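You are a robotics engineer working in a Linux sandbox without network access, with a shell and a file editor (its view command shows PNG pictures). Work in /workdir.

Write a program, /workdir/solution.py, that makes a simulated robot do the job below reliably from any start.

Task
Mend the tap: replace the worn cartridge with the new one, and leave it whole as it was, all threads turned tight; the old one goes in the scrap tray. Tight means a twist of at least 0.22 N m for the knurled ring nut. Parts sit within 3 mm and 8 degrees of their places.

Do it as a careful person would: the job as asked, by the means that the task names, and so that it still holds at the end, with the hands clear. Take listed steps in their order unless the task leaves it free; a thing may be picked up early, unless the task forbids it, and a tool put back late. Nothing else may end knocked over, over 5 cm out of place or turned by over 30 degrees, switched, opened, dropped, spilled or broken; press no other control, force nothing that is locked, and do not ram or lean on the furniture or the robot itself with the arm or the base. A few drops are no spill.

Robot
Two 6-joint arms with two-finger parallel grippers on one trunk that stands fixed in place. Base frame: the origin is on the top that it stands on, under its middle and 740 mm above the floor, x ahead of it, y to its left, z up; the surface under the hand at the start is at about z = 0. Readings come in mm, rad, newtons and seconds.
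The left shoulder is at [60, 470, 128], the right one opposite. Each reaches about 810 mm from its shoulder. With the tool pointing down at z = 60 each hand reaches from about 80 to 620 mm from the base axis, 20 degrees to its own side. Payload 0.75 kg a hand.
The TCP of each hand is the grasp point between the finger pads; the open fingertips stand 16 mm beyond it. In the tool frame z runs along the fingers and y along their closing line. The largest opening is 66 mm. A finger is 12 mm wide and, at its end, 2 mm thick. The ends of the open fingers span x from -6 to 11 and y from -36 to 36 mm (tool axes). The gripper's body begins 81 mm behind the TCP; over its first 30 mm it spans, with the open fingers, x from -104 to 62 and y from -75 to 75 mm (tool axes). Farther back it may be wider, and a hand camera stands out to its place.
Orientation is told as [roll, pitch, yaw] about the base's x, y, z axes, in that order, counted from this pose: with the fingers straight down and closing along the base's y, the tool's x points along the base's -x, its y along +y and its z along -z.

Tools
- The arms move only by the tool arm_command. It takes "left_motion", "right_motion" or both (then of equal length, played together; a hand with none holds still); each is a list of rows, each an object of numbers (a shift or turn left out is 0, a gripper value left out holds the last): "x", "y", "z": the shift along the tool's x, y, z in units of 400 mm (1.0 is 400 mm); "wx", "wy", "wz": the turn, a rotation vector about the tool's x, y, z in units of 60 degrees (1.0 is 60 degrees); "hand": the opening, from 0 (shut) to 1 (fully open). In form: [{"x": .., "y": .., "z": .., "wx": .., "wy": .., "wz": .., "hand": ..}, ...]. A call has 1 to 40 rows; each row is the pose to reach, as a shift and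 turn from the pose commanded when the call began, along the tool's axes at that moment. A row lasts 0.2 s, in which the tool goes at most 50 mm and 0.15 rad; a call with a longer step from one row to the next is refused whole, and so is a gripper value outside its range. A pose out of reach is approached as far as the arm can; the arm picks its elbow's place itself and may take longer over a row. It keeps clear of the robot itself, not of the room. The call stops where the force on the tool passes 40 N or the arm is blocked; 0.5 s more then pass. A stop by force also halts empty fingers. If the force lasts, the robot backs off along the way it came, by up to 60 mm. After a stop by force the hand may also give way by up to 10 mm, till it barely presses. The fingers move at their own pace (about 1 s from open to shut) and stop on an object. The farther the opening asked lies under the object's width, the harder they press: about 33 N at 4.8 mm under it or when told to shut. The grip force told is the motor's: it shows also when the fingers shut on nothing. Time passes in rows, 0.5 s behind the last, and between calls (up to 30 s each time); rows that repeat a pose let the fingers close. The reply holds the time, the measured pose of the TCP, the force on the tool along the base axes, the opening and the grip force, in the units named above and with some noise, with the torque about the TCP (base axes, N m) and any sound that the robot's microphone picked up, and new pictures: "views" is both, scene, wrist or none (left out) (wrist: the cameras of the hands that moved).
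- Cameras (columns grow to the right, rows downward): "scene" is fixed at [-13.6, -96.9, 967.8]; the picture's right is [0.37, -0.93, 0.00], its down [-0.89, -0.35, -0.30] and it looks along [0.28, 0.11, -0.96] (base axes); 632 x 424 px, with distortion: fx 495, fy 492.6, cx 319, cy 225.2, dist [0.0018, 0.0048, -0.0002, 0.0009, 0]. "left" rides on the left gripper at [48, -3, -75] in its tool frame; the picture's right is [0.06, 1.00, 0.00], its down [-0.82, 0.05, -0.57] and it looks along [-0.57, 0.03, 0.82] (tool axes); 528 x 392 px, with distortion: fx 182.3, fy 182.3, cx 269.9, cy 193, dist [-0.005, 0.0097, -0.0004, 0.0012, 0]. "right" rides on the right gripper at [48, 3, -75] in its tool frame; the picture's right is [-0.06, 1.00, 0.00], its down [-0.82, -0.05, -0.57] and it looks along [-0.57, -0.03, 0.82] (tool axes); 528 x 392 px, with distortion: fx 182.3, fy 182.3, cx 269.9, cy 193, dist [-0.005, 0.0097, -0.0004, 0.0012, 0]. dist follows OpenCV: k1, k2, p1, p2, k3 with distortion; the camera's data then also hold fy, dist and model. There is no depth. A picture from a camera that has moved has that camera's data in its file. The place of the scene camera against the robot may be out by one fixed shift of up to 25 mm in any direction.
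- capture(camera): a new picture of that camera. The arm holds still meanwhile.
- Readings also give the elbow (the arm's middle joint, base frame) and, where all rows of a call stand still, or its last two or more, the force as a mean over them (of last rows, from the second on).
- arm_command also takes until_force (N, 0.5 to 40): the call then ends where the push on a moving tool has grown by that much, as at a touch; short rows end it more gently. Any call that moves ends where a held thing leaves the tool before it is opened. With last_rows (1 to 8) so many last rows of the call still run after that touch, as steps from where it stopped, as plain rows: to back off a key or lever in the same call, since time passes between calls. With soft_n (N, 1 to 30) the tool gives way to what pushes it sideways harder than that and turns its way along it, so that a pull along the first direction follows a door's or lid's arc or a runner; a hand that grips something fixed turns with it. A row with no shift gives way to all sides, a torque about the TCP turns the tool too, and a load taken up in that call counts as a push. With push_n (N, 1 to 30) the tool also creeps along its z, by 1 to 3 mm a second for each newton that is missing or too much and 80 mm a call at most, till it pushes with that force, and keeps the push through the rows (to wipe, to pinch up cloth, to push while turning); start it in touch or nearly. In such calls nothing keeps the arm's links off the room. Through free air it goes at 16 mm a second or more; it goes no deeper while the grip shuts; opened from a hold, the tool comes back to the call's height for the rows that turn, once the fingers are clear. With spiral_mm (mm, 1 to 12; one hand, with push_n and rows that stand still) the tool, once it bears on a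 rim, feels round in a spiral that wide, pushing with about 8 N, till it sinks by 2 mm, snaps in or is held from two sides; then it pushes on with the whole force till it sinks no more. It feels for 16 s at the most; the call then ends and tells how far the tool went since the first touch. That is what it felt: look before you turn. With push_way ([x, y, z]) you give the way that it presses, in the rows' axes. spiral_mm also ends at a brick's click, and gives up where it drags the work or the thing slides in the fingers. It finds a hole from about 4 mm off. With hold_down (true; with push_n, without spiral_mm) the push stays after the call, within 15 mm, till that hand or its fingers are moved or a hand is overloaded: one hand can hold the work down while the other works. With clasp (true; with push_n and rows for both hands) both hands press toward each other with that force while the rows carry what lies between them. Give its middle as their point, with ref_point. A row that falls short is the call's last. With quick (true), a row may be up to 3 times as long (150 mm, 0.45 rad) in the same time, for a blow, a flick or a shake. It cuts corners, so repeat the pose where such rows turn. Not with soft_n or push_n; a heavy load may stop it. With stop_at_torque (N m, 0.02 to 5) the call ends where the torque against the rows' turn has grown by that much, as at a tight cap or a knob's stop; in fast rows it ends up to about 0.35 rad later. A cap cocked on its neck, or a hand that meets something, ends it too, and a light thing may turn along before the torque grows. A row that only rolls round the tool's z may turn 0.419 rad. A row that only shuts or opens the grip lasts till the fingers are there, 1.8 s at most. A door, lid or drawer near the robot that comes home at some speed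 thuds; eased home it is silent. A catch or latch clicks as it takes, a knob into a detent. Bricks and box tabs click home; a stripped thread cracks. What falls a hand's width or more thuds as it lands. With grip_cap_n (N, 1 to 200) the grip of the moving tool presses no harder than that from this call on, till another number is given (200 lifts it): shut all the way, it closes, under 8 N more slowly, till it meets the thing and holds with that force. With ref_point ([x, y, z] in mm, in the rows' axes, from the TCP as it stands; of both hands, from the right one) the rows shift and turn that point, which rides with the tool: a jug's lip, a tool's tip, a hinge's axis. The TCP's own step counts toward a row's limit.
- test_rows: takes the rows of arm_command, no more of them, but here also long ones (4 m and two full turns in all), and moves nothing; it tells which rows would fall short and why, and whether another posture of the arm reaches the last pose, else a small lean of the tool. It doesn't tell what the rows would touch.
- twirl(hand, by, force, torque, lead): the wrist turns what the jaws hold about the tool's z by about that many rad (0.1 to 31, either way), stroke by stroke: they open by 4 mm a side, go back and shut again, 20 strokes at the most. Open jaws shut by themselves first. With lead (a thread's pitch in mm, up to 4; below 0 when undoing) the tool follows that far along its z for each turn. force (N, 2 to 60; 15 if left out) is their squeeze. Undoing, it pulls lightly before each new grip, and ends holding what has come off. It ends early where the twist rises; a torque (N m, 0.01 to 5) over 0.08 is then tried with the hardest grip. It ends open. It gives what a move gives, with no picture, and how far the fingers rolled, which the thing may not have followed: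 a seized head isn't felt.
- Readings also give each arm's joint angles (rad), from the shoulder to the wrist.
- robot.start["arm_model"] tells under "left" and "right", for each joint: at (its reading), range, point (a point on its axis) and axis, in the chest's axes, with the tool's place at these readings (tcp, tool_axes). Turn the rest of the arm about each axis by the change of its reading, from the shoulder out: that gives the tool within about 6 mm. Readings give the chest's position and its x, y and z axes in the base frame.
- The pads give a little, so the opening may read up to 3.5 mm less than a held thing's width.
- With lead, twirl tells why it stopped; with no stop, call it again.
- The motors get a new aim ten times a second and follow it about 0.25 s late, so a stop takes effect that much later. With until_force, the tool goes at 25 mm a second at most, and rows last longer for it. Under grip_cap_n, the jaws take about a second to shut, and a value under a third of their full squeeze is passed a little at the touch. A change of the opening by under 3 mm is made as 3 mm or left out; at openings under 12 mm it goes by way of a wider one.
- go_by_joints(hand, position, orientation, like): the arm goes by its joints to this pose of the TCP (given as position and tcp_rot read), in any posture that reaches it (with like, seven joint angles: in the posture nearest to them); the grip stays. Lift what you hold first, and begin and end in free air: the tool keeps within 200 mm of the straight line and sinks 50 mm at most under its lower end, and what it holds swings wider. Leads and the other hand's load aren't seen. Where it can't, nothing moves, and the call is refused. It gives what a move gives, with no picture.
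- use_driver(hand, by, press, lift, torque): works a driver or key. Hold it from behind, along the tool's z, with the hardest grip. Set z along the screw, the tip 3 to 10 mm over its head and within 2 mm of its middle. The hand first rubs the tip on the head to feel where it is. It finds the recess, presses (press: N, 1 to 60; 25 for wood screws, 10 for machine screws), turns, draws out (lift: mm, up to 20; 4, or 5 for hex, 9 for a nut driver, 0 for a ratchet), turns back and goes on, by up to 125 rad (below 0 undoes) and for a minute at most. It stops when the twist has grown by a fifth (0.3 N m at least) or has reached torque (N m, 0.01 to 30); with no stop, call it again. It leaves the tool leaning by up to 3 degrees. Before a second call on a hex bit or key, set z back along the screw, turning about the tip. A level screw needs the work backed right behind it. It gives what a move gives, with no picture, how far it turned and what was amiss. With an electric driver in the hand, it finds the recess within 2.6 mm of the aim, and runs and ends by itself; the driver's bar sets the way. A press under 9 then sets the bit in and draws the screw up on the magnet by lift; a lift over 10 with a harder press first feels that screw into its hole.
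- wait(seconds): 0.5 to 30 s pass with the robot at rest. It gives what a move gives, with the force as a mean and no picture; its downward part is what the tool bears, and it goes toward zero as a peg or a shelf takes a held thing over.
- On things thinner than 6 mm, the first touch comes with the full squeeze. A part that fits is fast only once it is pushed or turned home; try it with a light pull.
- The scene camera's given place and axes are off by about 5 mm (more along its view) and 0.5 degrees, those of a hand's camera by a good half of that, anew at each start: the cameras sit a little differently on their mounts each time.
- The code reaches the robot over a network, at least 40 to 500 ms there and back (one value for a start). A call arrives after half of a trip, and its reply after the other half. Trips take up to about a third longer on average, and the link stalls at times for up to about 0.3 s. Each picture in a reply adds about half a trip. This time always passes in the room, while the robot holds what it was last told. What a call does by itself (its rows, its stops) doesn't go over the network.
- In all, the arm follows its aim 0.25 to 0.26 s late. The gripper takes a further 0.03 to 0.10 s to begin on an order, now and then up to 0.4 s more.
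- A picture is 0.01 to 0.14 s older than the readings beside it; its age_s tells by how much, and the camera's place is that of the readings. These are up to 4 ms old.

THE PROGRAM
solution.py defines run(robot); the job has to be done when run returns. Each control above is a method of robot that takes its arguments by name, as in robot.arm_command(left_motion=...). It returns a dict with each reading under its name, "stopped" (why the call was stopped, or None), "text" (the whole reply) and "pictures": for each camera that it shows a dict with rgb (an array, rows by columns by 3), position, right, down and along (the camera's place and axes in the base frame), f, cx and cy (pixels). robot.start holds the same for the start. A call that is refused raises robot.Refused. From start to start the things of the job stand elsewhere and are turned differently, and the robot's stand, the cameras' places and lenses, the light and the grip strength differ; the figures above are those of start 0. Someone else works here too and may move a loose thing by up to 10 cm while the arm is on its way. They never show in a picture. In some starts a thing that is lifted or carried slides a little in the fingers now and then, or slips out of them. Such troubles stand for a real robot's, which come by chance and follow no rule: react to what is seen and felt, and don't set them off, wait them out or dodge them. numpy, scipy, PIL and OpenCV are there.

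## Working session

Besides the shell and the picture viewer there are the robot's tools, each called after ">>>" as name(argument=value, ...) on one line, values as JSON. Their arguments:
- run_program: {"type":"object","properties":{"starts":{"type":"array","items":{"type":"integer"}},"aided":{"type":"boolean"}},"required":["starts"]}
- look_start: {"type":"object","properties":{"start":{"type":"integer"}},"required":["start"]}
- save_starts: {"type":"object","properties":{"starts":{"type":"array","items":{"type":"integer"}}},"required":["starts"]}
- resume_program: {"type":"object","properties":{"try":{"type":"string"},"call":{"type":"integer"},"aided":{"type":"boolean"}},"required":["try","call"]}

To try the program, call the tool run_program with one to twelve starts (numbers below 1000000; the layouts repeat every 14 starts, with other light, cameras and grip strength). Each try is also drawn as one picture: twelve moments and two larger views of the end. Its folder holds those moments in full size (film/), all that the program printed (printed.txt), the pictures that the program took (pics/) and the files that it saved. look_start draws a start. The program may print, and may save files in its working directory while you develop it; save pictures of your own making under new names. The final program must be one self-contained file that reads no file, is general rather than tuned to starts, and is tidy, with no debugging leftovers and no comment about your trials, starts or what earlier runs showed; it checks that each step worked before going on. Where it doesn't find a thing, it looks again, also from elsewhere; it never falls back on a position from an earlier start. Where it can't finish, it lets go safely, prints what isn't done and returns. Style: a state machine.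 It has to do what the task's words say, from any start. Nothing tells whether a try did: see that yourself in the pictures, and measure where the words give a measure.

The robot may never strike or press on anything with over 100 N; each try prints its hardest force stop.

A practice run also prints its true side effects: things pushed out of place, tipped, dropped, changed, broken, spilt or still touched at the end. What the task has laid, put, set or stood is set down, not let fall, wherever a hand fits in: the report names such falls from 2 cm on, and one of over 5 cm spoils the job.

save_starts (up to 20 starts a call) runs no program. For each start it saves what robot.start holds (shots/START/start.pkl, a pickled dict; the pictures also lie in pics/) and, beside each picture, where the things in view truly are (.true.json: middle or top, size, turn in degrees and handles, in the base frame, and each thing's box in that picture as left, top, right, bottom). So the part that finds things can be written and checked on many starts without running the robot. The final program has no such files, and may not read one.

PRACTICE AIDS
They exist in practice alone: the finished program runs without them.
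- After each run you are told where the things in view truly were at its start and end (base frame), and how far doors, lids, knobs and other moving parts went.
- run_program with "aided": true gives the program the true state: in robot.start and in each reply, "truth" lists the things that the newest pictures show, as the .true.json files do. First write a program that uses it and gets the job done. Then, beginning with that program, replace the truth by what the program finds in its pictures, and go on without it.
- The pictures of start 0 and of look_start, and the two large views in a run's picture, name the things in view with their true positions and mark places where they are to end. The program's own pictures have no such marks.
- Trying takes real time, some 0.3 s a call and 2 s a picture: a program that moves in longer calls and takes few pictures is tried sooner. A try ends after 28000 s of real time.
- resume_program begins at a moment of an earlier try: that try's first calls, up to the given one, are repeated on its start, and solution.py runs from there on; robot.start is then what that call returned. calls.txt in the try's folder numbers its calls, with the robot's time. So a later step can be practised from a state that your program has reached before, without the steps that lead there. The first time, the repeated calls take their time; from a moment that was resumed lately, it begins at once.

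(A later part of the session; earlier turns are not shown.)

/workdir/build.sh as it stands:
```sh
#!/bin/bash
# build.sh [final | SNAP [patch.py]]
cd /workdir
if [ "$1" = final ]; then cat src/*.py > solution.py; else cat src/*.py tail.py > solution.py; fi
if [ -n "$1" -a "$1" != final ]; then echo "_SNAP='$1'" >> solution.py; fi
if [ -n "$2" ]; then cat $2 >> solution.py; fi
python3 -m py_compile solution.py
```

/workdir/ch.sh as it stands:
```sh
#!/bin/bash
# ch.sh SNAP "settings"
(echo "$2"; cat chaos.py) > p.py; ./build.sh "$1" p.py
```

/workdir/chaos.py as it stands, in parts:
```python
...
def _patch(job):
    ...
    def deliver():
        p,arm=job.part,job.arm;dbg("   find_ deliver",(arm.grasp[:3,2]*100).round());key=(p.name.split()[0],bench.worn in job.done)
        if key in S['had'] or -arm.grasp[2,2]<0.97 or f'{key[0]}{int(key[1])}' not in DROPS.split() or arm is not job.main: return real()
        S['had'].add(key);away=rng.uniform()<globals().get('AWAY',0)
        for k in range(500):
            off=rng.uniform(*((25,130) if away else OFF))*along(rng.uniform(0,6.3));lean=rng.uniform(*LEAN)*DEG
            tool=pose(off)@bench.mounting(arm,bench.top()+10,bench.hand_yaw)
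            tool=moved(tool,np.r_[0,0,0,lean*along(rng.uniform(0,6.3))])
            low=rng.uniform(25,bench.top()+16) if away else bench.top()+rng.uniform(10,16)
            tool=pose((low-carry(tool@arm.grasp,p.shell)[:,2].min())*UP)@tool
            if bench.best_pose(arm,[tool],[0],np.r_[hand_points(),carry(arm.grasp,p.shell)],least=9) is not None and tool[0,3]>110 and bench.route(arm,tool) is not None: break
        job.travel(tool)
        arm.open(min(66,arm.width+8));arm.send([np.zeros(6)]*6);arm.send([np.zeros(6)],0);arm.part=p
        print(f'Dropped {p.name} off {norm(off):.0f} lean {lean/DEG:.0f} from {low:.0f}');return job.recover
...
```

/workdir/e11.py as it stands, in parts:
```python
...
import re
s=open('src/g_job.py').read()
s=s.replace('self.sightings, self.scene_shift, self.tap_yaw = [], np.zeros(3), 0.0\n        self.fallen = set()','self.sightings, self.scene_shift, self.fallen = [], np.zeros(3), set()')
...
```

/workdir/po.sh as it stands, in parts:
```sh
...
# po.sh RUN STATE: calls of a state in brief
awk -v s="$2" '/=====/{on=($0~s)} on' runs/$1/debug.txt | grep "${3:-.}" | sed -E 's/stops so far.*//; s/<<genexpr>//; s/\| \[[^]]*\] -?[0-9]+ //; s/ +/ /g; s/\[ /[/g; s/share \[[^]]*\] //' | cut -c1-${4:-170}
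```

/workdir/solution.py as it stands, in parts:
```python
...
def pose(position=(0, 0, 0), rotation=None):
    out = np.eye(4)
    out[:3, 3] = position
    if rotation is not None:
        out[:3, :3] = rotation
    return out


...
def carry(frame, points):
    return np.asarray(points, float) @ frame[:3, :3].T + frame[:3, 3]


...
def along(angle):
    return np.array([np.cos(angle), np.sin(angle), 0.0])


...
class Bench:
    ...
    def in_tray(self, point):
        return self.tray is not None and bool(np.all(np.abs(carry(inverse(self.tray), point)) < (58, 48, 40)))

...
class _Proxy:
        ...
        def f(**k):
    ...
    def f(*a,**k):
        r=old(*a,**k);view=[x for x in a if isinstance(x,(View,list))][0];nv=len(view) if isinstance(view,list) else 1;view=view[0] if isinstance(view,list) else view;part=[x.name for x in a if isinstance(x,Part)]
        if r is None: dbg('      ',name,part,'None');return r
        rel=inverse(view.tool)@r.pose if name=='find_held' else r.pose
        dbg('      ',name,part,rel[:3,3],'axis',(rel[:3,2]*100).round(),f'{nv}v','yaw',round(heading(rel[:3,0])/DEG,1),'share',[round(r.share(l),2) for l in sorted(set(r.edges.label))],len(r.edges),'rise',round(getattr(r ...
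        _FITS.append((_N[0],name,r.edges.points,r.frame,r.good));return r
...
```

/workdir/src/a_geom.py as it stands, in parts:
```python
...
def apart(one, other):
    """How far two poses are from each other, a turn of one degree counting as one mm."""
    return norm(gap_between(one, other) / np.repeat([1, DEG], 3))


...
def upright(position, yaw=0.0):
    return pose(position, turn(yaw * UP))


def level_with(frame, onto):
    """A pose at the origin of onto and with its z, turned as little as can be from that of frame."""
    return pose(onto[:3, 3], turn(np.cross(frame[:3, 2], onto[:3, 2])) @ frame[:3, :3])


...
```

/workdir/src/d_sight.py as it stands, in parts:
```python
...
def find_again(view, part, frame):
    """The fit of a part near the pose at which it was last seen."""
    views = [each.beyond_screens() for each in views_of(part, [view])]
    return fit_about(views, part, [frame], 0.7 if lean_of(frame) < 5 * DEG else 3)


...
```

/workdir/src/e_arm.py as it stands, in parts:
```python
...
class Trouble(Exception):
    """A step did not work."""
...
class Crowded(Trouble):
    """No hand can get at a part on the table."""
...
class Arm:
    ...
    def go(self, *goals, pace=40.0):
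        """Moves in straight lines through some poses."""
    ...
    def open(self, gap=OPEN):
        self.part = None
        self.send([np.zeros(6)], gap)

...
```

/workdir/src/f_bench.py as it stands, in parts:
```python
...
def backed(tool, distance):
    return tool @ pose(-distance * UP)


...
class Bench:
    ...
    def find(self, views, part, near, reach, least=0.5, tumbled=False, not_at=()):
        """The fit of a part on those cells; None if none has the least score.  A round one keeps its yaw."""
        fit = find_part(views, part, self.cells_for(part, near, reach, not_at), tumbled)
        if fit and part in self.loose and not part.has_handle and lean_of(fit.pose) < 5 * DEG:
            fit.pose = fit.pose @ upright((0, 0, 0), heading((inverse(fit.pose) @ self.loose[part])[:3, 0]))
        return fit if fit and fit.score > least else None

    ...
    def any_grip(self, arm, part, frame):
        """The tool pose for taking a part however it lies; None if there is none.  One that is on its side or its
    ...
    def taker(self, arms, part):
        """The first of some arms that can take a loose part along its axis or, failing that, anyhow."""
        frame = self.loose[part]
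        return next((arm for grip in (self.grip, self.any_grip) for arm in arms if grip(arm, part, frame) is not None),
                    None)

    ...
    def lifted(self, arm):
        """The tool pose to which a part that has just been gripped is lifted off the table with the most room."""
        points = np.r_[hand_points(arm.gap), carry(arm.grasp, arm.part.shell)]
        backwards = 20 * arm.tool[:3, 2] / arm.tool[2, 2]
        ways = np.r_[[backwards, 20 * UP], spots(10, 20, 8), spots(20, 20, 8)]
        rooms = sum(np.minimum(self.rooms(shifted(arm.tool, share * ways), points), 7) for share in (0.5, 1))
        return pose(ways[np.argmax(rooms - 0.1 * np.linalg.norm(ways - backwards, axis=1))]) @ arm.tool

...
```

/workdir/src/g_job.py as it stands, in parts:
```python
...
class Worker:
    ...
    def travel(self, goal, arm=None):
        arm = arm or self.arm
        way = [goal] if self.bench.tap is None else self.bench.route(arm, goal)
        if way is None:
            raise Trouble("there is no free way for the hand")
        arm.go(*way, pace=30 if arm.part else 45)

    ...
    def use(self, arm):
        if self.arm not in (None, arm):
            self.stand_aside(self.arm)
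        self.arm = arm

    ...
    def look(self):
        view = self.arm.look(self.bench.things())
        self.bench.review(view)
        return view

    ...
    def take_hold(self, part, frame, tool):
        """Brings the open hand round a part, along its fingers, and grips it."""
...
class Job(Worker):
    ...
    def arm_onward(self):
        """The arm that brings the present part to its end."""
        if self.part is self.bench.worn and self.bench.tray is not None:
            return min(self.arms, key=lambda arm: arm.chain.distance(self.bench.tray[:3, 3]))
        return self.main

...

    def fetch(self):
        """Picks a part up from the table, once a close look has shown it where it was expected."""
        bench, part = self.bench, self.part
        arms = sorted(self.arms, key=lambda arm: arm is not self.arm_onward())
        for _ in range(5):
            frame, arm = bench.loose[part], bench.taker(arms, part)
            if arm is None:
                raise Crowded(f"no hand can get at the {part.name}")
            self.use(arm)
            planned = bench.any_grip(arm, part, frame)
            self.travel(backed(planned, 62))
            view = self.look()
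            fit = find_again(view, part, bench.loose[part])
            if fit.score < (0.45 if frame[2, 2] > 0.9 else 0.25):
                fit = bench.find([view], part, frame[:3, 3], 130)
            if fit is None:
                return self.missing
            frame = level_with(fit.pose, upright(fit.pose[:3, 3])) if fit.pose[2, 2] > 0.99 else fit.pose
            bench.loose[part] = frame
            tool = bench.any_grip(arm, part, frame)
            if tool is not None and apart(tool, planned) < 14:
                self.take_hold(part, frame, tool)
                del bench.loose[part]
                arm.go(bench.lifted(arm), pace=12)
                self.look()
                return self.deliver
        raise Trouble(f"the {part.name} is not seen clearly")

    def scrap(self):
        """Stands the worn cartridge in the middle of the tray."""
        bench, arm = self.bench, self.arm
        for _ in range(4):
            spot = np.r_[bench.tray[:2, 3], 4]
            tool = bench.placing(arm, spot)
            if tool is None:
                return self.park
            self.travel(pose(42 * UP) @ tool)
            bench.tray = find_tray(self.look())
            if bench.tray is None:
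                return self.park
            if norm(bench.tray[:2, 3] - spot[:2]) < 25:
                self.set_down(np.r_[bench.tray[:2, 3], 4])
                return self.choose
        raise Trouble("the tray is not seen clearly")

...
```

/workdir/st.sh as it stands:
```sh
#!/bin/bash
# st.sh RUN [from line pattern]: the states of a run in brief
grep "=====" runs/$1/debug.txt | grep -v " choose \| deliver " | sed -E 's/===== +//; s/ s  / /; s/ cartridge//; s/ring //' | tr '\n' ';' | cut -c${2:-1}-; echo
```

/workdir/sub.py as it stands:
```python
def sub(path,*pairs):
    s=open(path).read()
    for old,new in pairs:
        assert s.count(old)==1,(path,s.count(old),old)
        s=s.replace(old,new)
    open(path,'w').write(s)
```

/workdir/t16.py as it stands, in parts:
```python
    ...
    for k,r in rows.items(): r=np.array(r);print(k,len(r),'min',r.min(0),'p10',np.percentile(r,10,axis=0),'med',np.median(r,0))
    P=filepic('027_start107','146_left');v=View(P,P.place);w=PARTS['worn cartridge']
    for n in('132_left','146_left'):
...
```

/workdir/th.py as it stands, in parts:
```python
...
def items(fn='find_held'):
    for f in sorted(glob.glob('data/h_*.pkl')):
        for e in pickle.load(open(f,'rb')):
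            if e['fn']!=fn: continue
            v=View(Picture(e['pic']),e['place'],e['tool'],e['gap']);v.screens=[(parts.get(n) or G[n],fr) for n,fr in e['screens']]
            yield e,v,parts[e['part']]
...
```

```bash
cd /workdir && python3 - <<'E'
from sub import sub
sub('chaos.py',('''            tool=pose(off)@bench.mounting''','''            near=globals().get('NEAR') and [carry(f,q.middle) for q,f in bench.loose.items() if not bench.in_tray(f[:3,3])]
            if near: off=(near[rng.integers(len(near))]-bench.tap[:3,3])*[1,1,0]+rng.uniform(*NEAR)*along(rng.uniform(0,6.3))
            tool=pose(off)@bench.mounting'''),
('''            tool=pose((low-''','''            if near: low=rng.uniform(35,70)
            tool=pose((low-'''))
E
./ch.sh "" "SEED=5;DROPS='worn0 new1 ring1';OFF=(0,14);LEAN=(5,35);NEAR=(25,55)"; tail -5 solution.py | cut -c1-100
```

```text
            if bench.best_pose(arm,[tool],[0],np.r_[hand_points(),carry(arm.grasp,p.shell)],least=9)
        job.travel(tool)
        arm.open(min(66,arm.width+8));arm.send([np.zeros(6)]*6);arm.send([np.zeros(6)],0);arm.part=p
        print(f'Dropped {p.name} off {norm(off):.0f} lean {lean/DEG:.0f} from {low:.0f}');return job
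    job.deliver=deliver
```

>>> run_program(starts=[139,126,128,134], aided=true)

```text
start 139: the program ran to its end; ended at 1024 s after 465 calls; force stops 0; side effects: none; picture: runs/049_start139/film.png
truly, at the start (base frame, mm): new cartridge middle [173.0, -229.0, 31.0], turned -159.0 degrees; chrome shroud middle [215.0, -50.0, 99.0], turned -90.0 degrees; tap lever middle [215.0, -82.0, 137.0], turned -90.0 degrees; scrap tray top [311.0, -206.0, 4.0], turned 159.0 degrees; scrap tray middle [311.0, -206.0, 15.0], turned 159.0 degrees
truly, at the end (base frame, mm): new cartridge middle [214.0, -50.0, 109.0], turned 152.0 degrees; chrome shroud middle [215.0, -50.0, 99.0], turned -97.0 degrees; tap lever middle [214.0, -81.0, 137.0], turned -92.0 degrees; worn cartridge middle [326.0, -223.0, 22.0], turned -140.0 degrees; scrap tray top [310.0, -223.0, 4.0], turned 161.0 degrees; scrap tray middle [310.0, -223.0, 15.0], turned 161.0 degrees
Dropped worn cartridge off 191 lean 15 from 59
Dropped new cartridge off 154 lean 6 from 69
Dropped ring nut off 139 lean 6 from 58
The tap is mended.
cpu 142

start 126: the program ran to its end; ended at 1308 s after 605 calls; force stops 0; side effects: none; picture: runs/049_start126/film.png
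truly, at the start (base frame, mm): new cartridge middle [325.0, 1.0, 31.0], turned 120.0 degrees; chrome shroud middle [215.0, 50.0, 99.0], turned -90.0 degrees; tap lever middle [215.0, 18.0, 137.0], turned -90.0 degrees; scrap tray top [212.0, -259.0, 4.0], turned -172.0 degrees; scrap tray middle [212.0, -259.0, 15.0], turned -172.0 degrees; mixer tap leaflet middle [569.0, -110.0, 133.0], turned -110.0 degrees
truly, at the end (base frame, mm): chrome shroud middle [215.0, 50.0, 99.0], turned -91.0 degrees; tap lever middle [215.0, 18.0, 137.0], turned -90.0 degrees; worn cartridge middle [201.0, -253.0, 22.0], turned 59.0 degrees; scrap tray top [212.0, -259.0, 4.0], turned -172.0 degrees; scrap tray middle [212.0, -259.0, 15.0], turned -172.0 degrees
Dropped worn cartridge off 113 lean 21 from 62
Setback: the worn cartridge is not where it was
Setback: the worn cartridge slipped in the fingers
Setback: the worn cartridge is not where it was
Dropped new cartridge off 119 lean 7 from 65
Setback: the new cartridge is not where it was
Dropped ring nut off 180 lean 17 from 42
Setback: the left arm fell short of its goal
Setback: the left arm fell short of its goal
Setback: the ring nut is not seen clearly
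The tap is mended.
cpu 294

start 128: the program ran to its end; ended at 1252 s after 522 calls; force stops 0; side effects: none; picture: runs/049_start128/film.png
truly, at the start (base frame, mm): new cartridge middle [144.0, -79.0, 31.0], turned -3.0 degrees; chrome shroud middle [115.0, 50.0, 99.0], turned -90.0 degrees; tap lever middle [115.0, 18.0, 137.0], turned -90.0 degrees; scrap tray top [99.0, -200.0, 4.0], turned 100.0 degrees; mixer tap leaflet middle [359.0, -207.0, 133.0], turned -106.0 degrees; scrap tray middle [99.0, -200.0, 15.0], turned 100.0 degrees
truly, at the end (base frame, mm): chrome shroud middle [115.0, 50.0, 99.0], turned -89.0 degrees; tap lever middle [115.0, 18.0, 137.0], turned -90.0 degrees; worn cartridge middle [108.0, -189.0, 22.0], turned -34.0 degrees; scrap tray top [99.0, -200.0, 4.0], turned 100.0 degrees; mixer tap leaflet middle [359.0, -207.0, 133.0], turned -106.0 degrees; scrap tray middle [99.0, -200.0, 15.0], turned 100.0 degrees
Dropped worn cartridge off 204 lean 18 from 54
Dropped new cartridge off 139 lean 30 from 51
Setback: the new cartridge is not where it was
Setback: the new cartridge slipped in the fingers
Setback: the new cartridge is not where it was
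Dropped ring nut off 167 lean 9 from 41
The tap is mended.
cpu 185

start 134: the program ran to its end; ended at 955 s after 474 calls; force stops 0; side effects: none; picture: runs/049_start134/film.png
truly, at the start (base frame, mm): new cartridge middle [83.0, -106.0, 31.0], turned 94.0 degrees; chrome shroud middle [215.0, 50.0, 99.0], turned -90.0 degrees; tap lever middle [215.0, 18.0, 137.0], turned -90.0 degrees; scrap tray top [225.0, -300.0, 4.0], turned -90.0 degrees; mixer tap leaflet middle [453.0, -174.0, 133.0], turned -97.0 degrees; scrap tray middle [225.0, -300.0, 15.0], turned -90.0 degrees
truly, at the end (base frame, mm): chrome shroud middle [215.0, 50.0, 99.0], turned -95.0 degrees; tap lever middle [215.0, 18.0, 137.0], turned -91.0 degrees; worn cartridge middle [216.0, -290.0, 22.0], turned -136.0 degrees; scrap tray top [225.0, -300.0, 4.0], turned -90.0 degrees; scrap tray middle [225.0, -300.0, 15.0], turned -90.0 degrees; mixer tap leaflet middle [453.0, -174.0, 133.0], turned -97.0 degrees
Dropped worn cartridge off 215 lean 9 from 66
Dropped new cartridge off 130 lean 5 from 50
Setback: the new cartridge is not where it was
Dropped ring nut off 138 lean 8 from 41
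The tap is mended.
cpu 162
```

```bash
cd /workdir; cp solution_045.py.txt solution.py; for r in 139 126 128; do echo "## $r"; ./st.sh 049_start$r | sed -E 's/.*take_off worn;([0-9]+ lift_off worn;Dropped)/\1/; s/tighten nut;the nut took.*//' | cut -c1-1300; done
```

```text
## 139
239 lift_off worn;Dropped worn off 191 lean 15 from 59;253 recover worn;257 search worn;283 fetch worn;322 scrap worn;339 check_tray worn;340 fetch new;Dropped new off 154 lean 6 from 69;382 recover new;385 search new;410 fetch new;442 park new;464 fetch new;475 put_on new;502 check_seat new;it sits -0.0 mm over its seat;504 fetch nut;Dropped nut off 139 lean 6 from 58;546 recover nut;550 search nut;575 fetch nut;614 park nut;630 search nut;651 fetch nut;684 park nut;703 search nut;722 fetch nut;752 park nut;774 fetch nut;785 put_on nut;825 

## 126
215 lift_off worn;Dropped worn off 113 lean 21 from 62;228 recover worn;232 take_off worn;252 missing worn;Setback: the worn is not where it was;252 recover worn;277 search worn;343 fetch worn;Setback: the worn slipped in the fingers;374 recover worn;377 take_off worn;405 missing worn;Setback: the worn is not where it was;405 recover worn;431 search worn;498 fetch worn;526 park worn;546 search worn;570 fetch worn;610 scrap worn;623 check_tray worn;624 fetch new;Dropped new off 119 lean 7 from 65;659 recover new;663 check_seat new;682 missing new;Setback: the new is not where it was;682 recover new;697 search new;718 fetch new;753 park new;772 fetch new;783 put_on new;856 check_seat new;it sits -1.3 mm over its seat;878 fetch nut;Dropped nut off 180 lean 17 from 42;912 recover nut;916 search nut;937 fetch nut;Setback: the left arm fell short of its goal;955 recover nut;957 fetch nut;Setback: the left arm fell short of its goal;981 recover nut;983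 fetch nut;Setback: the nut is not seen clearly;1010 recover nut;1013 fetch nut;1039 park nut;1056 fetch nut;1070 put_on nut;1106 

## 128
270 lift_off worn;Dropped worn off 204 lean 18 from 54;288 recover worn;291 search worn;367 fetch worn;382 park worn;401 search worn;425 fetch worn;478 scrap worn;498 check_tray worn;499 fetch new;Dropped new off 139 lean 30 from 51;545 recover new;548 check_seat new;576 missing new;Setback: the new is not where it was;576 recover new;591 search new;616 fetch new;653 park new;674 fetch new;688 put_on new;Setback: the new slipped in the fingers;693 recover new;697 check_seat new;722 missing new;Setback: the new is not where it was;722 recover new;737 search new;759 fetch new;788 park new;813 fetch new;827 put_on new;862 check_seat new;it sits -1.2 mm over its seat;889 fetch nut;Dropped nut off 167 lean 9 from 41;924 recover nut;927 search nut;950 fetch nut;978 put_on nut;1017 
```

```bash
cd /workdir && awk '/Dropped ring nut/,/tighten/' runs/049_start126/debug.txt | sed -E "s/share \[[^]]*\]//; s/ +/ /g; s/stops so far.*//; s/Tz -?[0-9.]+ //; s/\['ring nut'\]//" | cut -c1-175 | head -75
```

```text
===== Dropped ring nut off 180 lean 17 from 42
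===== 912 s recover ring nut
397 914.0 go<recover l 4 [ 0.3 -0.4 -35.6] 0 | [392. 88.8 89.3] -89 F [ 1.5 -0.9 -4.7] gap 0.0 
398 915.6 open<recover l 1 [0. 0. 0.] 0 | [392. 88.2 90.9] -90 F [ 0.4 -0.3 -4.8] gap 66.0 
===== 916 s choose ring nut
===== 916 s search ring nut
399 919.0 go<travel<stand_aside<leads<search l 14 [ 278.9 -152.6 -175. ] 0 | [217.1 332.8 299.6] -90 F [ 0.1 -1. -3.8] gap 66.0 
400 capture {'camera': 'scene'} scene_view<leads<search
 find_changed [array([411., 96., 0.]), array([366., 30., 0.])]
401 922.6 go<travel<views_over<search l 9 [-211.4 188. 213.7] -44 | [398.6 112.7 94.3] -47 F [-7.2 7.1 -2. ] gap 66.0 
402 923.5 look<look<views_over<search l 1 [0. 0. 0.] 0 | [398.9 112.2 94.3] -47 F [-7.7 7.9 -1.8] gap 66.0 
403 927.4 go<travel<views_over<search l 16 [-23.6 20.4 -6.6] 103 | [428. 104.5 102.7] -150 F [-8.8 8.5 -2. ] gap 66.0 
404 928.2 look<look<views_over<search l 1 [0. 0. 0.] 0 | [428.2 104.7 102.8] -150 F [-9. 8.3 -2.6] gap 66.0 
405 932.6 go<travel<views_over<search l 18 [-23.4 5.3 0.6] -120 | [412.5 91.6 102.6] -30 F [-6.9 8.5 -2.2] gap 66.0 
406 935.8 go<travel<views_over<search l 13 [ 7.2 -15.5 2.5] -86 | [398.1 80.6 92.7] 56 F [ 5.3 -7.5 0. ] gap 66.0 
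407 936.6 look<look<views_over<search l 1 [0. 0. 0.] 0 | [398. 80.6 92.7] 56 F [ 6.2 -6. 1.2] gap 66.0 
 find_part  [405.6 99.7 14.9] axis [57. 5. 82.] 3v yaw 91.3 114 rise 0 score 0.59 ('TRUE', [407.0, 94.0, 25.0], 36)
===== 937 s choose ring nut
===== 937 s fetch ring nut
408 955.3 go<travel<fetch l 14 [-54.4 -32. 4.6] 7 | [488.5 107.2 95.4] 54 F [-5.2 3.5 0.2] gap 66.0 
===== Setback: the left arm fell short of its goal
===== 955 s recover ring nut
409 956.1 open<recover l 1 [0. 0. 0.] 0 | [488.3 107.1 95.2] 54 F [-5. 3.6 0.8] gap 66.0 
410 957.2 go<recover l 4 [ 1.7 0.3 -41.5] 0 | [487.7 108.4 99.3] 54 F [-4.1 1.8 1.7] gap 66.0 
===== 957 s choose ring nut
===== 957 s fetch ring nut
411 958.4 go<travel<fetch l 9 [22. 23. 32.3] 3 | [481.1 109.6 83.6] 54 F [-6.6 4.8 -0.5] gap 66.0 
412 959.2 look<look<fetch l 1 [0. 0. 0.] 0 | [481.1 109.6 83.7] 54 F [-7.2 4.2 0.2] gap 66.0 
 find_again  [406.2 99.7 16. ] axis [59. 3. 81.] 1v yaw 89.9 107 rise 0 score 0.66 ('TRUE', [407.0, 94.0, 25.0], 36)
413 965.5 go<travel<fetch l 11 [51.2 48.1 -1.2] 50 | [415.7 103.1 95. ] 3 F [ 11. -11. -0.6] gap 66.0 
414 966.3 look<look<fetch l 1 [0. 0. 0.] 0 | [415.6 103.1 95. ] 2 F [ 10.1 -10.8 0.2] gap 66.0 
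 find_again  [406.1 100. 14. ] axis [55. 4. 83.] 1v yaw 90.3 114 rise 0 score 0.71 ('TRUE', [407.0, 94.0, 25.0], 36)
415 969.9 go<travel<fetch l 17 [-41.9 -3.1 17.6] -45 | [485.4 102.6 87.8] 52 F [-5.5 3.9 0.2] gap 66.0 
416 970.7 look<look<fetch l 1 [0. 0. 0.] 0 | [485.2 102.4 87.8] 52 F [-5.2 3.2 0.4] gap 66.0 
 find_again  [406.4 99.8 16.6] axis [58. 1. 81.] 1v yaw 88.8 108 rise 0 score 0.63 ('TRUE', [407.0, 94.0, 25.0], 36)
417 976.9 go<travel<fetch l 10 [49.2 53.8 -4.8] 51 | [417.4 101. 95.5] 1 F [ 10.5 -11.8 0.1] gap 66.0 
418 977.7 look<look<fetch l 1 [0. 0. 0.] 0 | [417.3 101. 95.6] 1 F [ 9.9 -10.7 0.8] gap 66.0 
 find_again  [406. 100.2 14. ] axis [55. 3. 83.] 1v yaw 90.0 114 rise 0 score 0.68 ('TRUE', [407.0, 94.0, 25.0], 36)
419 981.2 go<travel<fetch l 17 [-45.8 -2.3 23.6] -46 | [488.5 105.1 88.7] 52 F [-5.5 3.8 0.3] gap 66.0 
===== Setback: the left arm fell short of its goal
===== 981 s recover ring nut
420 982.0 open<recover l 1 [0. 0. 0.] 0 | [488.3 105.2 88.8] 52 F [-4.5 3.6 -0.2] gap 66.0 
421 983.0 go<recover l 4 [ -2.5 -0.3 -26.6] 0 | [487.1 108.2 91.2] 53 F [-2.8 3.7 1. ] gap 66.0 
===== 983 s choose ring nut
===== 983 s fetch ring nut
422 984.2 go<travel<fetch l 6 [26.3 23.2 13.2] 4 | [480.6 108.7 84. ] 53 F [-2.4 0.2 1.5] gap 66.0 
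423 985.1 look<look<fetch l 1 [0. 0. 0.] 0 | [480.5 108.8 83.8] 53 F [-1. 0.7 1.6] gap 66.0 
 find_again  [406.1 100. 16.1] axis [59. 2. 80.] 1v yaw 88.9 107 rise 0 score 0.61 ('TRUE', [407.0, 94.0, 25.0], 36)
424 991.6 go<travel<fetch l 12 [50. 46.2 5.9] 49 | [416.6 103.2 80.2] 2 F [ 10.8 -10.6 -0.2] gap 66.0 
425 992.4 look<look<fetch l 1 [0. 0. 0.] 0 | [416.6 103.2 80.4] 2 F [ 7.2 -8.2 -1.5] gap 66.0 
 find_again  [405.5 99.9 14.8] axis [56. 4. 83.] 1v yaw 90.4 114 rise 0 score 0.63 ('TRUE', [407.0, 94.0, 25.0], 36)
426 996.5 go<travel<fetch l 18 [-52.8 -2. -8.5] -47 | [485.1 104.2 88.9] 52 F [-3.2 3.9 1.1] gap 66.0 
427 997.5 go<travel<fetch l 2 [6.2 6.3 7.6] 1 | [478.2 104.7 85.8] 52 F [-3.3 2.6 1.1] gap 66.0 
428 998.4 look<look<fetch l 1 [0. 0. 0.] 0 | [478.2 104.7 85.8] 52 F [-4.4 1.9 0.9] gap 66.0 
 find_again  [406.1 99.7 16.4] axis [60. 2. 80.] 1v yaw 89.0 109 rise 0 score 0.72 ('TRUE', [407.0, 94.0, 25.0], 36)
429 1004.8 go<travel<fetch l 11 [45.6 45.6 8.2] 49 | [414.4 101.2 85.7] 2 F [ 11.2 -11.2 0.5] gap 66.0 
430 1005.7 look<look<fetch l 1 [0. 0. 0.] 0 | [414.4 101.3 85.7] 2 F [ 10.2 -10.3 0. ] gap 66.0 
 find_again  [405.5 99.8 15.1] axis [56. 4. 83.] 1v yaw 90.2 114 rise 0 score 0.67 ('TRUE', [407.0, 94.0, 25.0], 36)
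431 1009.2 go<travel<fetch l 17 [-41.8 -1. 3.4] -44 | [487.2 104.4 80.9] 53 F [ 7.6 -6. 1.1] gap 66.0 
432 1010.0 look<look<fetch l 1 [0. 0. 0.] 0 | [487.2 104.4 80.8] 53 F [ 7. -5.3 0.9] gap 66.0 
 find_again  [406.6 100. 16.6] axis [58. 0. 81.] 1v yaw 87.9 107 rise 0 score 0.63 ('TRUE', [407.0, 94.0, 25.0], 36)
===== Setback: the ring nut is not seen clearly
===== 1010 s recover ring nut
433 1012.2 open<recover l 1 [0. 0. 0.] 0 | [487.2 104.4 80.7] 53 F [ 5.3 -4.5 1.7] gap 66.0 
434 1013.2 go<recover l 4 [ -0.8 0.2 -42.8] 0 | [488.1 104. 95.7] 53 F [-1.9 1.9 -0.7] gap 66.0 
===== 1013 s choose ring nut
===== 1013 s fetch ring nut
435 1018.0 go<travel<fetch l 10 [50.2 53.3 13.3] 52 | [417.7 102.4 89.1] 1 F [ 10.8 -11.4 0.2] gap 66.0 
436 1018.9 look<look<fetch l 1 [0. 0. 0.] 0 | [417.7 102.5 89.1] 1 F [ 10.8 -10.9 0. ] gap 66.0 
 find_again  [405.8 100.1 14.2] axis [55. 3. 83.] 1v yaw 89.6 114 rise 0 score 0.69 ('TRUE', [407.0, 94.0, 25.0], 36)
437 1022.4 go<travel<fetch l 17 [-38.9 2. 9.4] -46 | [485.3 103. 90.5] 52 F [-5.5 3.1 0.4] gap 66.0 
438 1023.2 look<look<fetch l 1 [0. 0. 0.] 0 | [485.2 103. 90.6] 52 F [-4.6 3. 0.7] gap 66.0 
 find_again  [406.5 99.5 16.3] axis [59. 2. 81.] 1v yaw 88.9 108 rise 0 score 0.67 ('TRUE', [407.0, 94.0, 25.0], 36)
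439 1029.4 go<travel<fetch l 10 [46.6 50.8 8.7] 48 | [418.2 101.7 86.4] 3 F [ 10.3 -10.5 0.6] gap 66.0 
440 1030.3 look<look<fetch l 1 [0. 0. 0.] 0 | [418.1 101.8 86.5] 3 F [ 10.5 -10.3 -0.4] gap 66.0 
```

```bash
cd /workdir && python3 - <<'E'
from sub import sub
s=open('src/g_job.py').read()
old=s[s.index('    def fetch(self):'):s.index('    def scrap(self):')]
sub('src/g_job.py',(old,'''    def fetch(self):
        """Picks a part up from the table, once a close look has shown it where it was expected."""
        bench, part = self.bench, self.part
        arms = sorted(self.arms, key=lambda arm: arm is not self.arm_onward())
        for _ in range(5):
            expected, arm = bench.loose[part], bench.taker(arms, part)
            if arm is None:
                raise Crowded(f"no hand can get at the {part.name}")
            self.use(arm)
            planned = bench.any_grip(arm, part, expected)
            self.travel(backed(planned, 62))
            view = self.look()
            fit = find_again(view, part, bench.loose[part])
            if fit.score < (0.45 if expected[2, 2] > 0.9 else 0.25):
                fit = bench.find([view], part, expected[:3, 3], 130)
            if fit is None:
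                return self.missing
            frame = level_with(fit.pose, upright(fit.pose[:3, 3])) if fit.pose[2, 2] > 0.99 else fit.pose
            bench.loose[part] = frame
            tool = bench.any_grip(arm, part, frame)
            if tool is None or apart(tool, planned) > 14:
                if apart(frame, expected) > 5:
                    continue
                tool = pose((carry(frame, part.middle) - carry(expected, part.middle)) * [1, 1, 0]) @ planned
            self.take_hold(part, frame, tool)
            del bench.loose[part]
            arm.go(bench.lifted(arm), pace=12)
            self.look()
            return self.deliver
        raise Trouble(f"the {part.name} is not seen clearly")

'''))
E
awk '/343 s +fetch worn/,/377 s/' runs/049_start126/debug.txt | sed -E "s/share \[[^]]*\]//; s/ +/ /g; s/stops so far.*//; s/Tz -?[0-9.]+ //; s/\['worn cartridge'\]//" | cut -c1-190 | tail -16; awk '/674 s +fetch new/,/697 s/' runs/049_start128/debug.txt | sed -E "s/share \[[^]]*\]//; s/ +/ /g; s/stops so far.*//; s/Tz -?[0-9.]+ //; s/\['new cartridge'\]//" | cut -c1-190 | tail -14
```

```text
 find_again  [348.6 56.2 17.2] axis [-90. -44. 3.] 1v yaw -63.8 139 rise 0 score 0.44 ('TRUE', [314.0, 37.0, 18.0], 90)
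155 364.0 go<take_hold<fetch l 3 [ 2.7 7.3 41.9] 0 | [328.7 57.8 60.7] 28 F [ 1.4 -1.7 3.2] gap 65.6 
156 365.1 open<take_hold<fetch l 1 [0. 0. 0.] 0 | [329.2 58. 60. ] 28 F [ 0.8 -1.9 3. ] gap 48.6 
157 366.3 go<take_hold<fetch l 3 [-2.8 0.6 25.8] 0 | [332.7 54.9 33. ] 28 F [-1.4 2.2 1.1] gap 48.6 
158 367.1 step<settle<take_hold<fetch l 1 [-0.7 -7.1 3.6] 0 | [337. 50.9 29.7] 28 F [-4.2 6.2 1.8] gap 48.6 
159 367.9 step<settle<take_hold<fetch l 1 [ 2.3 0.3 -7.1] 0 | [337.2 50.4 28.9] 28 F [ 4.1 -7.5 -1.3] gap 48.6 
160 368.8 step<settle<take_hold<fetch l 1 [ 1.5 2.1 -0.7] 0 | [334. 53. 25.7] 28 F [ 6.5 -8.6 -2.7] gap 48.6 
161 369.8 step<settle<take_hold<fetch l 1 [ 0.2 -0.4 3.3] 0 | [333.5 52.3 26.8] 28 F [-3.4 5.5 -1.3] gap 48.6 
162 370.6 step<settle<take_hold<fetch l 1 [-0.9 1. 4.4] 0 | [333.9 52. 27.9] 28 F [-3.8 6.2 -0.9] gap 48.6 
163 371.8 close_on<take_hold<fetch l 1 [0. 0. 0.] 0 | [333.7 51.6 28.2] 28 F [-2.8 5.3 0.8] gap 33.4 
164 373.8 go<fetch l 3 [ 3.4 1.1 -28. ] 0 | [328.1 54.9 50.7] 28 F [-0.2 1.3 0.9] gap 0.0 stopped in row 3 (left hand): the held thing left the tool; the commanded pose is now the measured o
===== Setback: the worn cartridge slipped in the fingers
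===== 374 s recover worn cartridge
165 375.2 go<recover l 4 [ 2.4 0.6 -33.9] 0 | [321.3 62.3 74.7] 28 F [ 2.9 -5.1 -3. ] gap 0.0 
166 377.3 open<recover l 1 [0. 0. 0.] 0 | [320.6 62.9 74.5] 28 F [-3.3 4.6 -1.1] gap 66.0 
===== 377 s choose worn cartridge
270 684.0 step<settle<take_hold<fetch l 1 [-1.2 0.1 7.2] 0 | [310.6 113.8 36.3] -98 F [ 0.9 -2. 3.3] gap 65.9 
271 685.5 close_on<take_hold<fetch l 1 [0. 0. 0.] 0 | [310.1 113.7 35.5] -99 F [0.7 0.1 6. ] gap 33.5 
272 687.1 go<fetch l 3 [ -2.3 4.2 -33.1] 0 | [310.3 114.6 51. ] -98 F [ 0.4 0.2 -6.5] gap 33.5 
273 688.2 look<look<fetch l 1 [0. 0. 0.] 0 | [310.5 114.4 51.5] -98 F [ 0.4 -0.2 -5.9] gap 33.5 
 find_held  [ 1. 0.3 35.4] axis [ 1. -0. -100.] 1v yaw 90.9 110 rise 0 score 0.78 ('TRUE', [310.0, 116.0, 47.0], 1)
===== 688 s deliver new cartridge
 find_ deliver [ 1. -0. -100.]
===== 688 s put_on new cartridge
274 693.1 go<travel<put_on l 17 [ -95.1 -181.2 -102. ] -9 | [113.5 48.1 150.7] -90 part@tap [ -1.3 -3.2 114.9] [ 0.1 -1. ] F [-0.6 4.4 -2.5] gap 0.0 stopped in row 17 (left hand): the held t
===== Setback: the new cartridge slipped in the fingers
===== 693 s recover new cartridge
275 694.6 go<recover l 3 [ -0. 1.2 -36.5] 0 | [113.5 47.3 177.6] -90 tcp@tap [ 1. -4.3 177.2] [-1.3 0.7] F [-0.1 0.6 -4.9] gap 0.0 
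276 696.6 open<recover l 1 [0. 0. 0.] 0 | [113.2 47.3 179. ] -90 tcp@tap [ 1. -4.6 178.6] [-1.1 0.9] F [ 1.2 -3.9 -0.6] gap 65.9 
===== 697 s choose new cartridge
```

```bash
cd /workdir && ls && cat build.sh && wc -l src/* && cmp solution.py solution_045.py.txt && echo same
```

```text
__pycache__
an1.py
an2.py
an3.py
an4.py
ba0.py
ba1.pkl
ba1.py
ba2.py
ba3.py
ba4.py
build.sh
cal_all.pkl
ch.sh
chaos.py
data
dev.py
drop.py
e1.py
e10.py
e11.py
e12.py
e13.py
e14.py
e15.py
e16.py
e17.py
e2.py
e3.py
e4.py
e5.py
e6.py
e7.py
e8.py
e9.py
ed.py
ev.sh
fd.sh
fing.py
fs.sh
harv2.py
harv3.py
harvest.py
jid.py
jid2.py
jid3.py
ld.py
lib.py
lint.py
mk.sh
mont.py
old_g_job.py.txt
p.py
pic.py
pics
po.sh
redo.py
replay.py
runs
sheet2.py
shots
snap.py
snaps
solution.py
solution_045.py.txt
src
src_025
src_027
src_040
src_044
src_045
st.sh
start0
stop.py
sub.py
t1.py
t10.py
t11.py
t12.py
t13.py
t14.py
t15.py
t16.py
t17.py
t18.py
t19.py
t2.py
t20.py
t21.py
t22.py
t23.py
t24.py
t25.py
t26.py
t27.py
t28.py
t29.py
t3.py
t30.py
t31.py
t32.py
t33.py
t34.py
t4.py
t5.py
t6.py
t7.py
t8.py
t9.py
tail.py
th.py
th2.py
th3.py
tl.sh
ty.py
v
zoom.py
#!/bin/bash
# build.sh [final | SNAP [patch.py]]
cd /workdir
if [ "$1" = final ]; then cat src/*.py > solution.py; else cat src/*.py tail.py > solution.py; fi
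if [ -n "$1" -a "$1" != final ]; then echo "_SNAP='$1'" >> solution.py; fi
if [ -n "$2" ]; then cat $2 >> solution.py; fi
python3 -m py_compile solution.py
   185 src/a_geom.py
   220 src/b_edges.py
   151 src/c_shapes.py
   343 src/d_sight.py
   314 src/e_arm.py
   377 src/f_bench.py
   696 src/g_job.py
  2286 total
same
```

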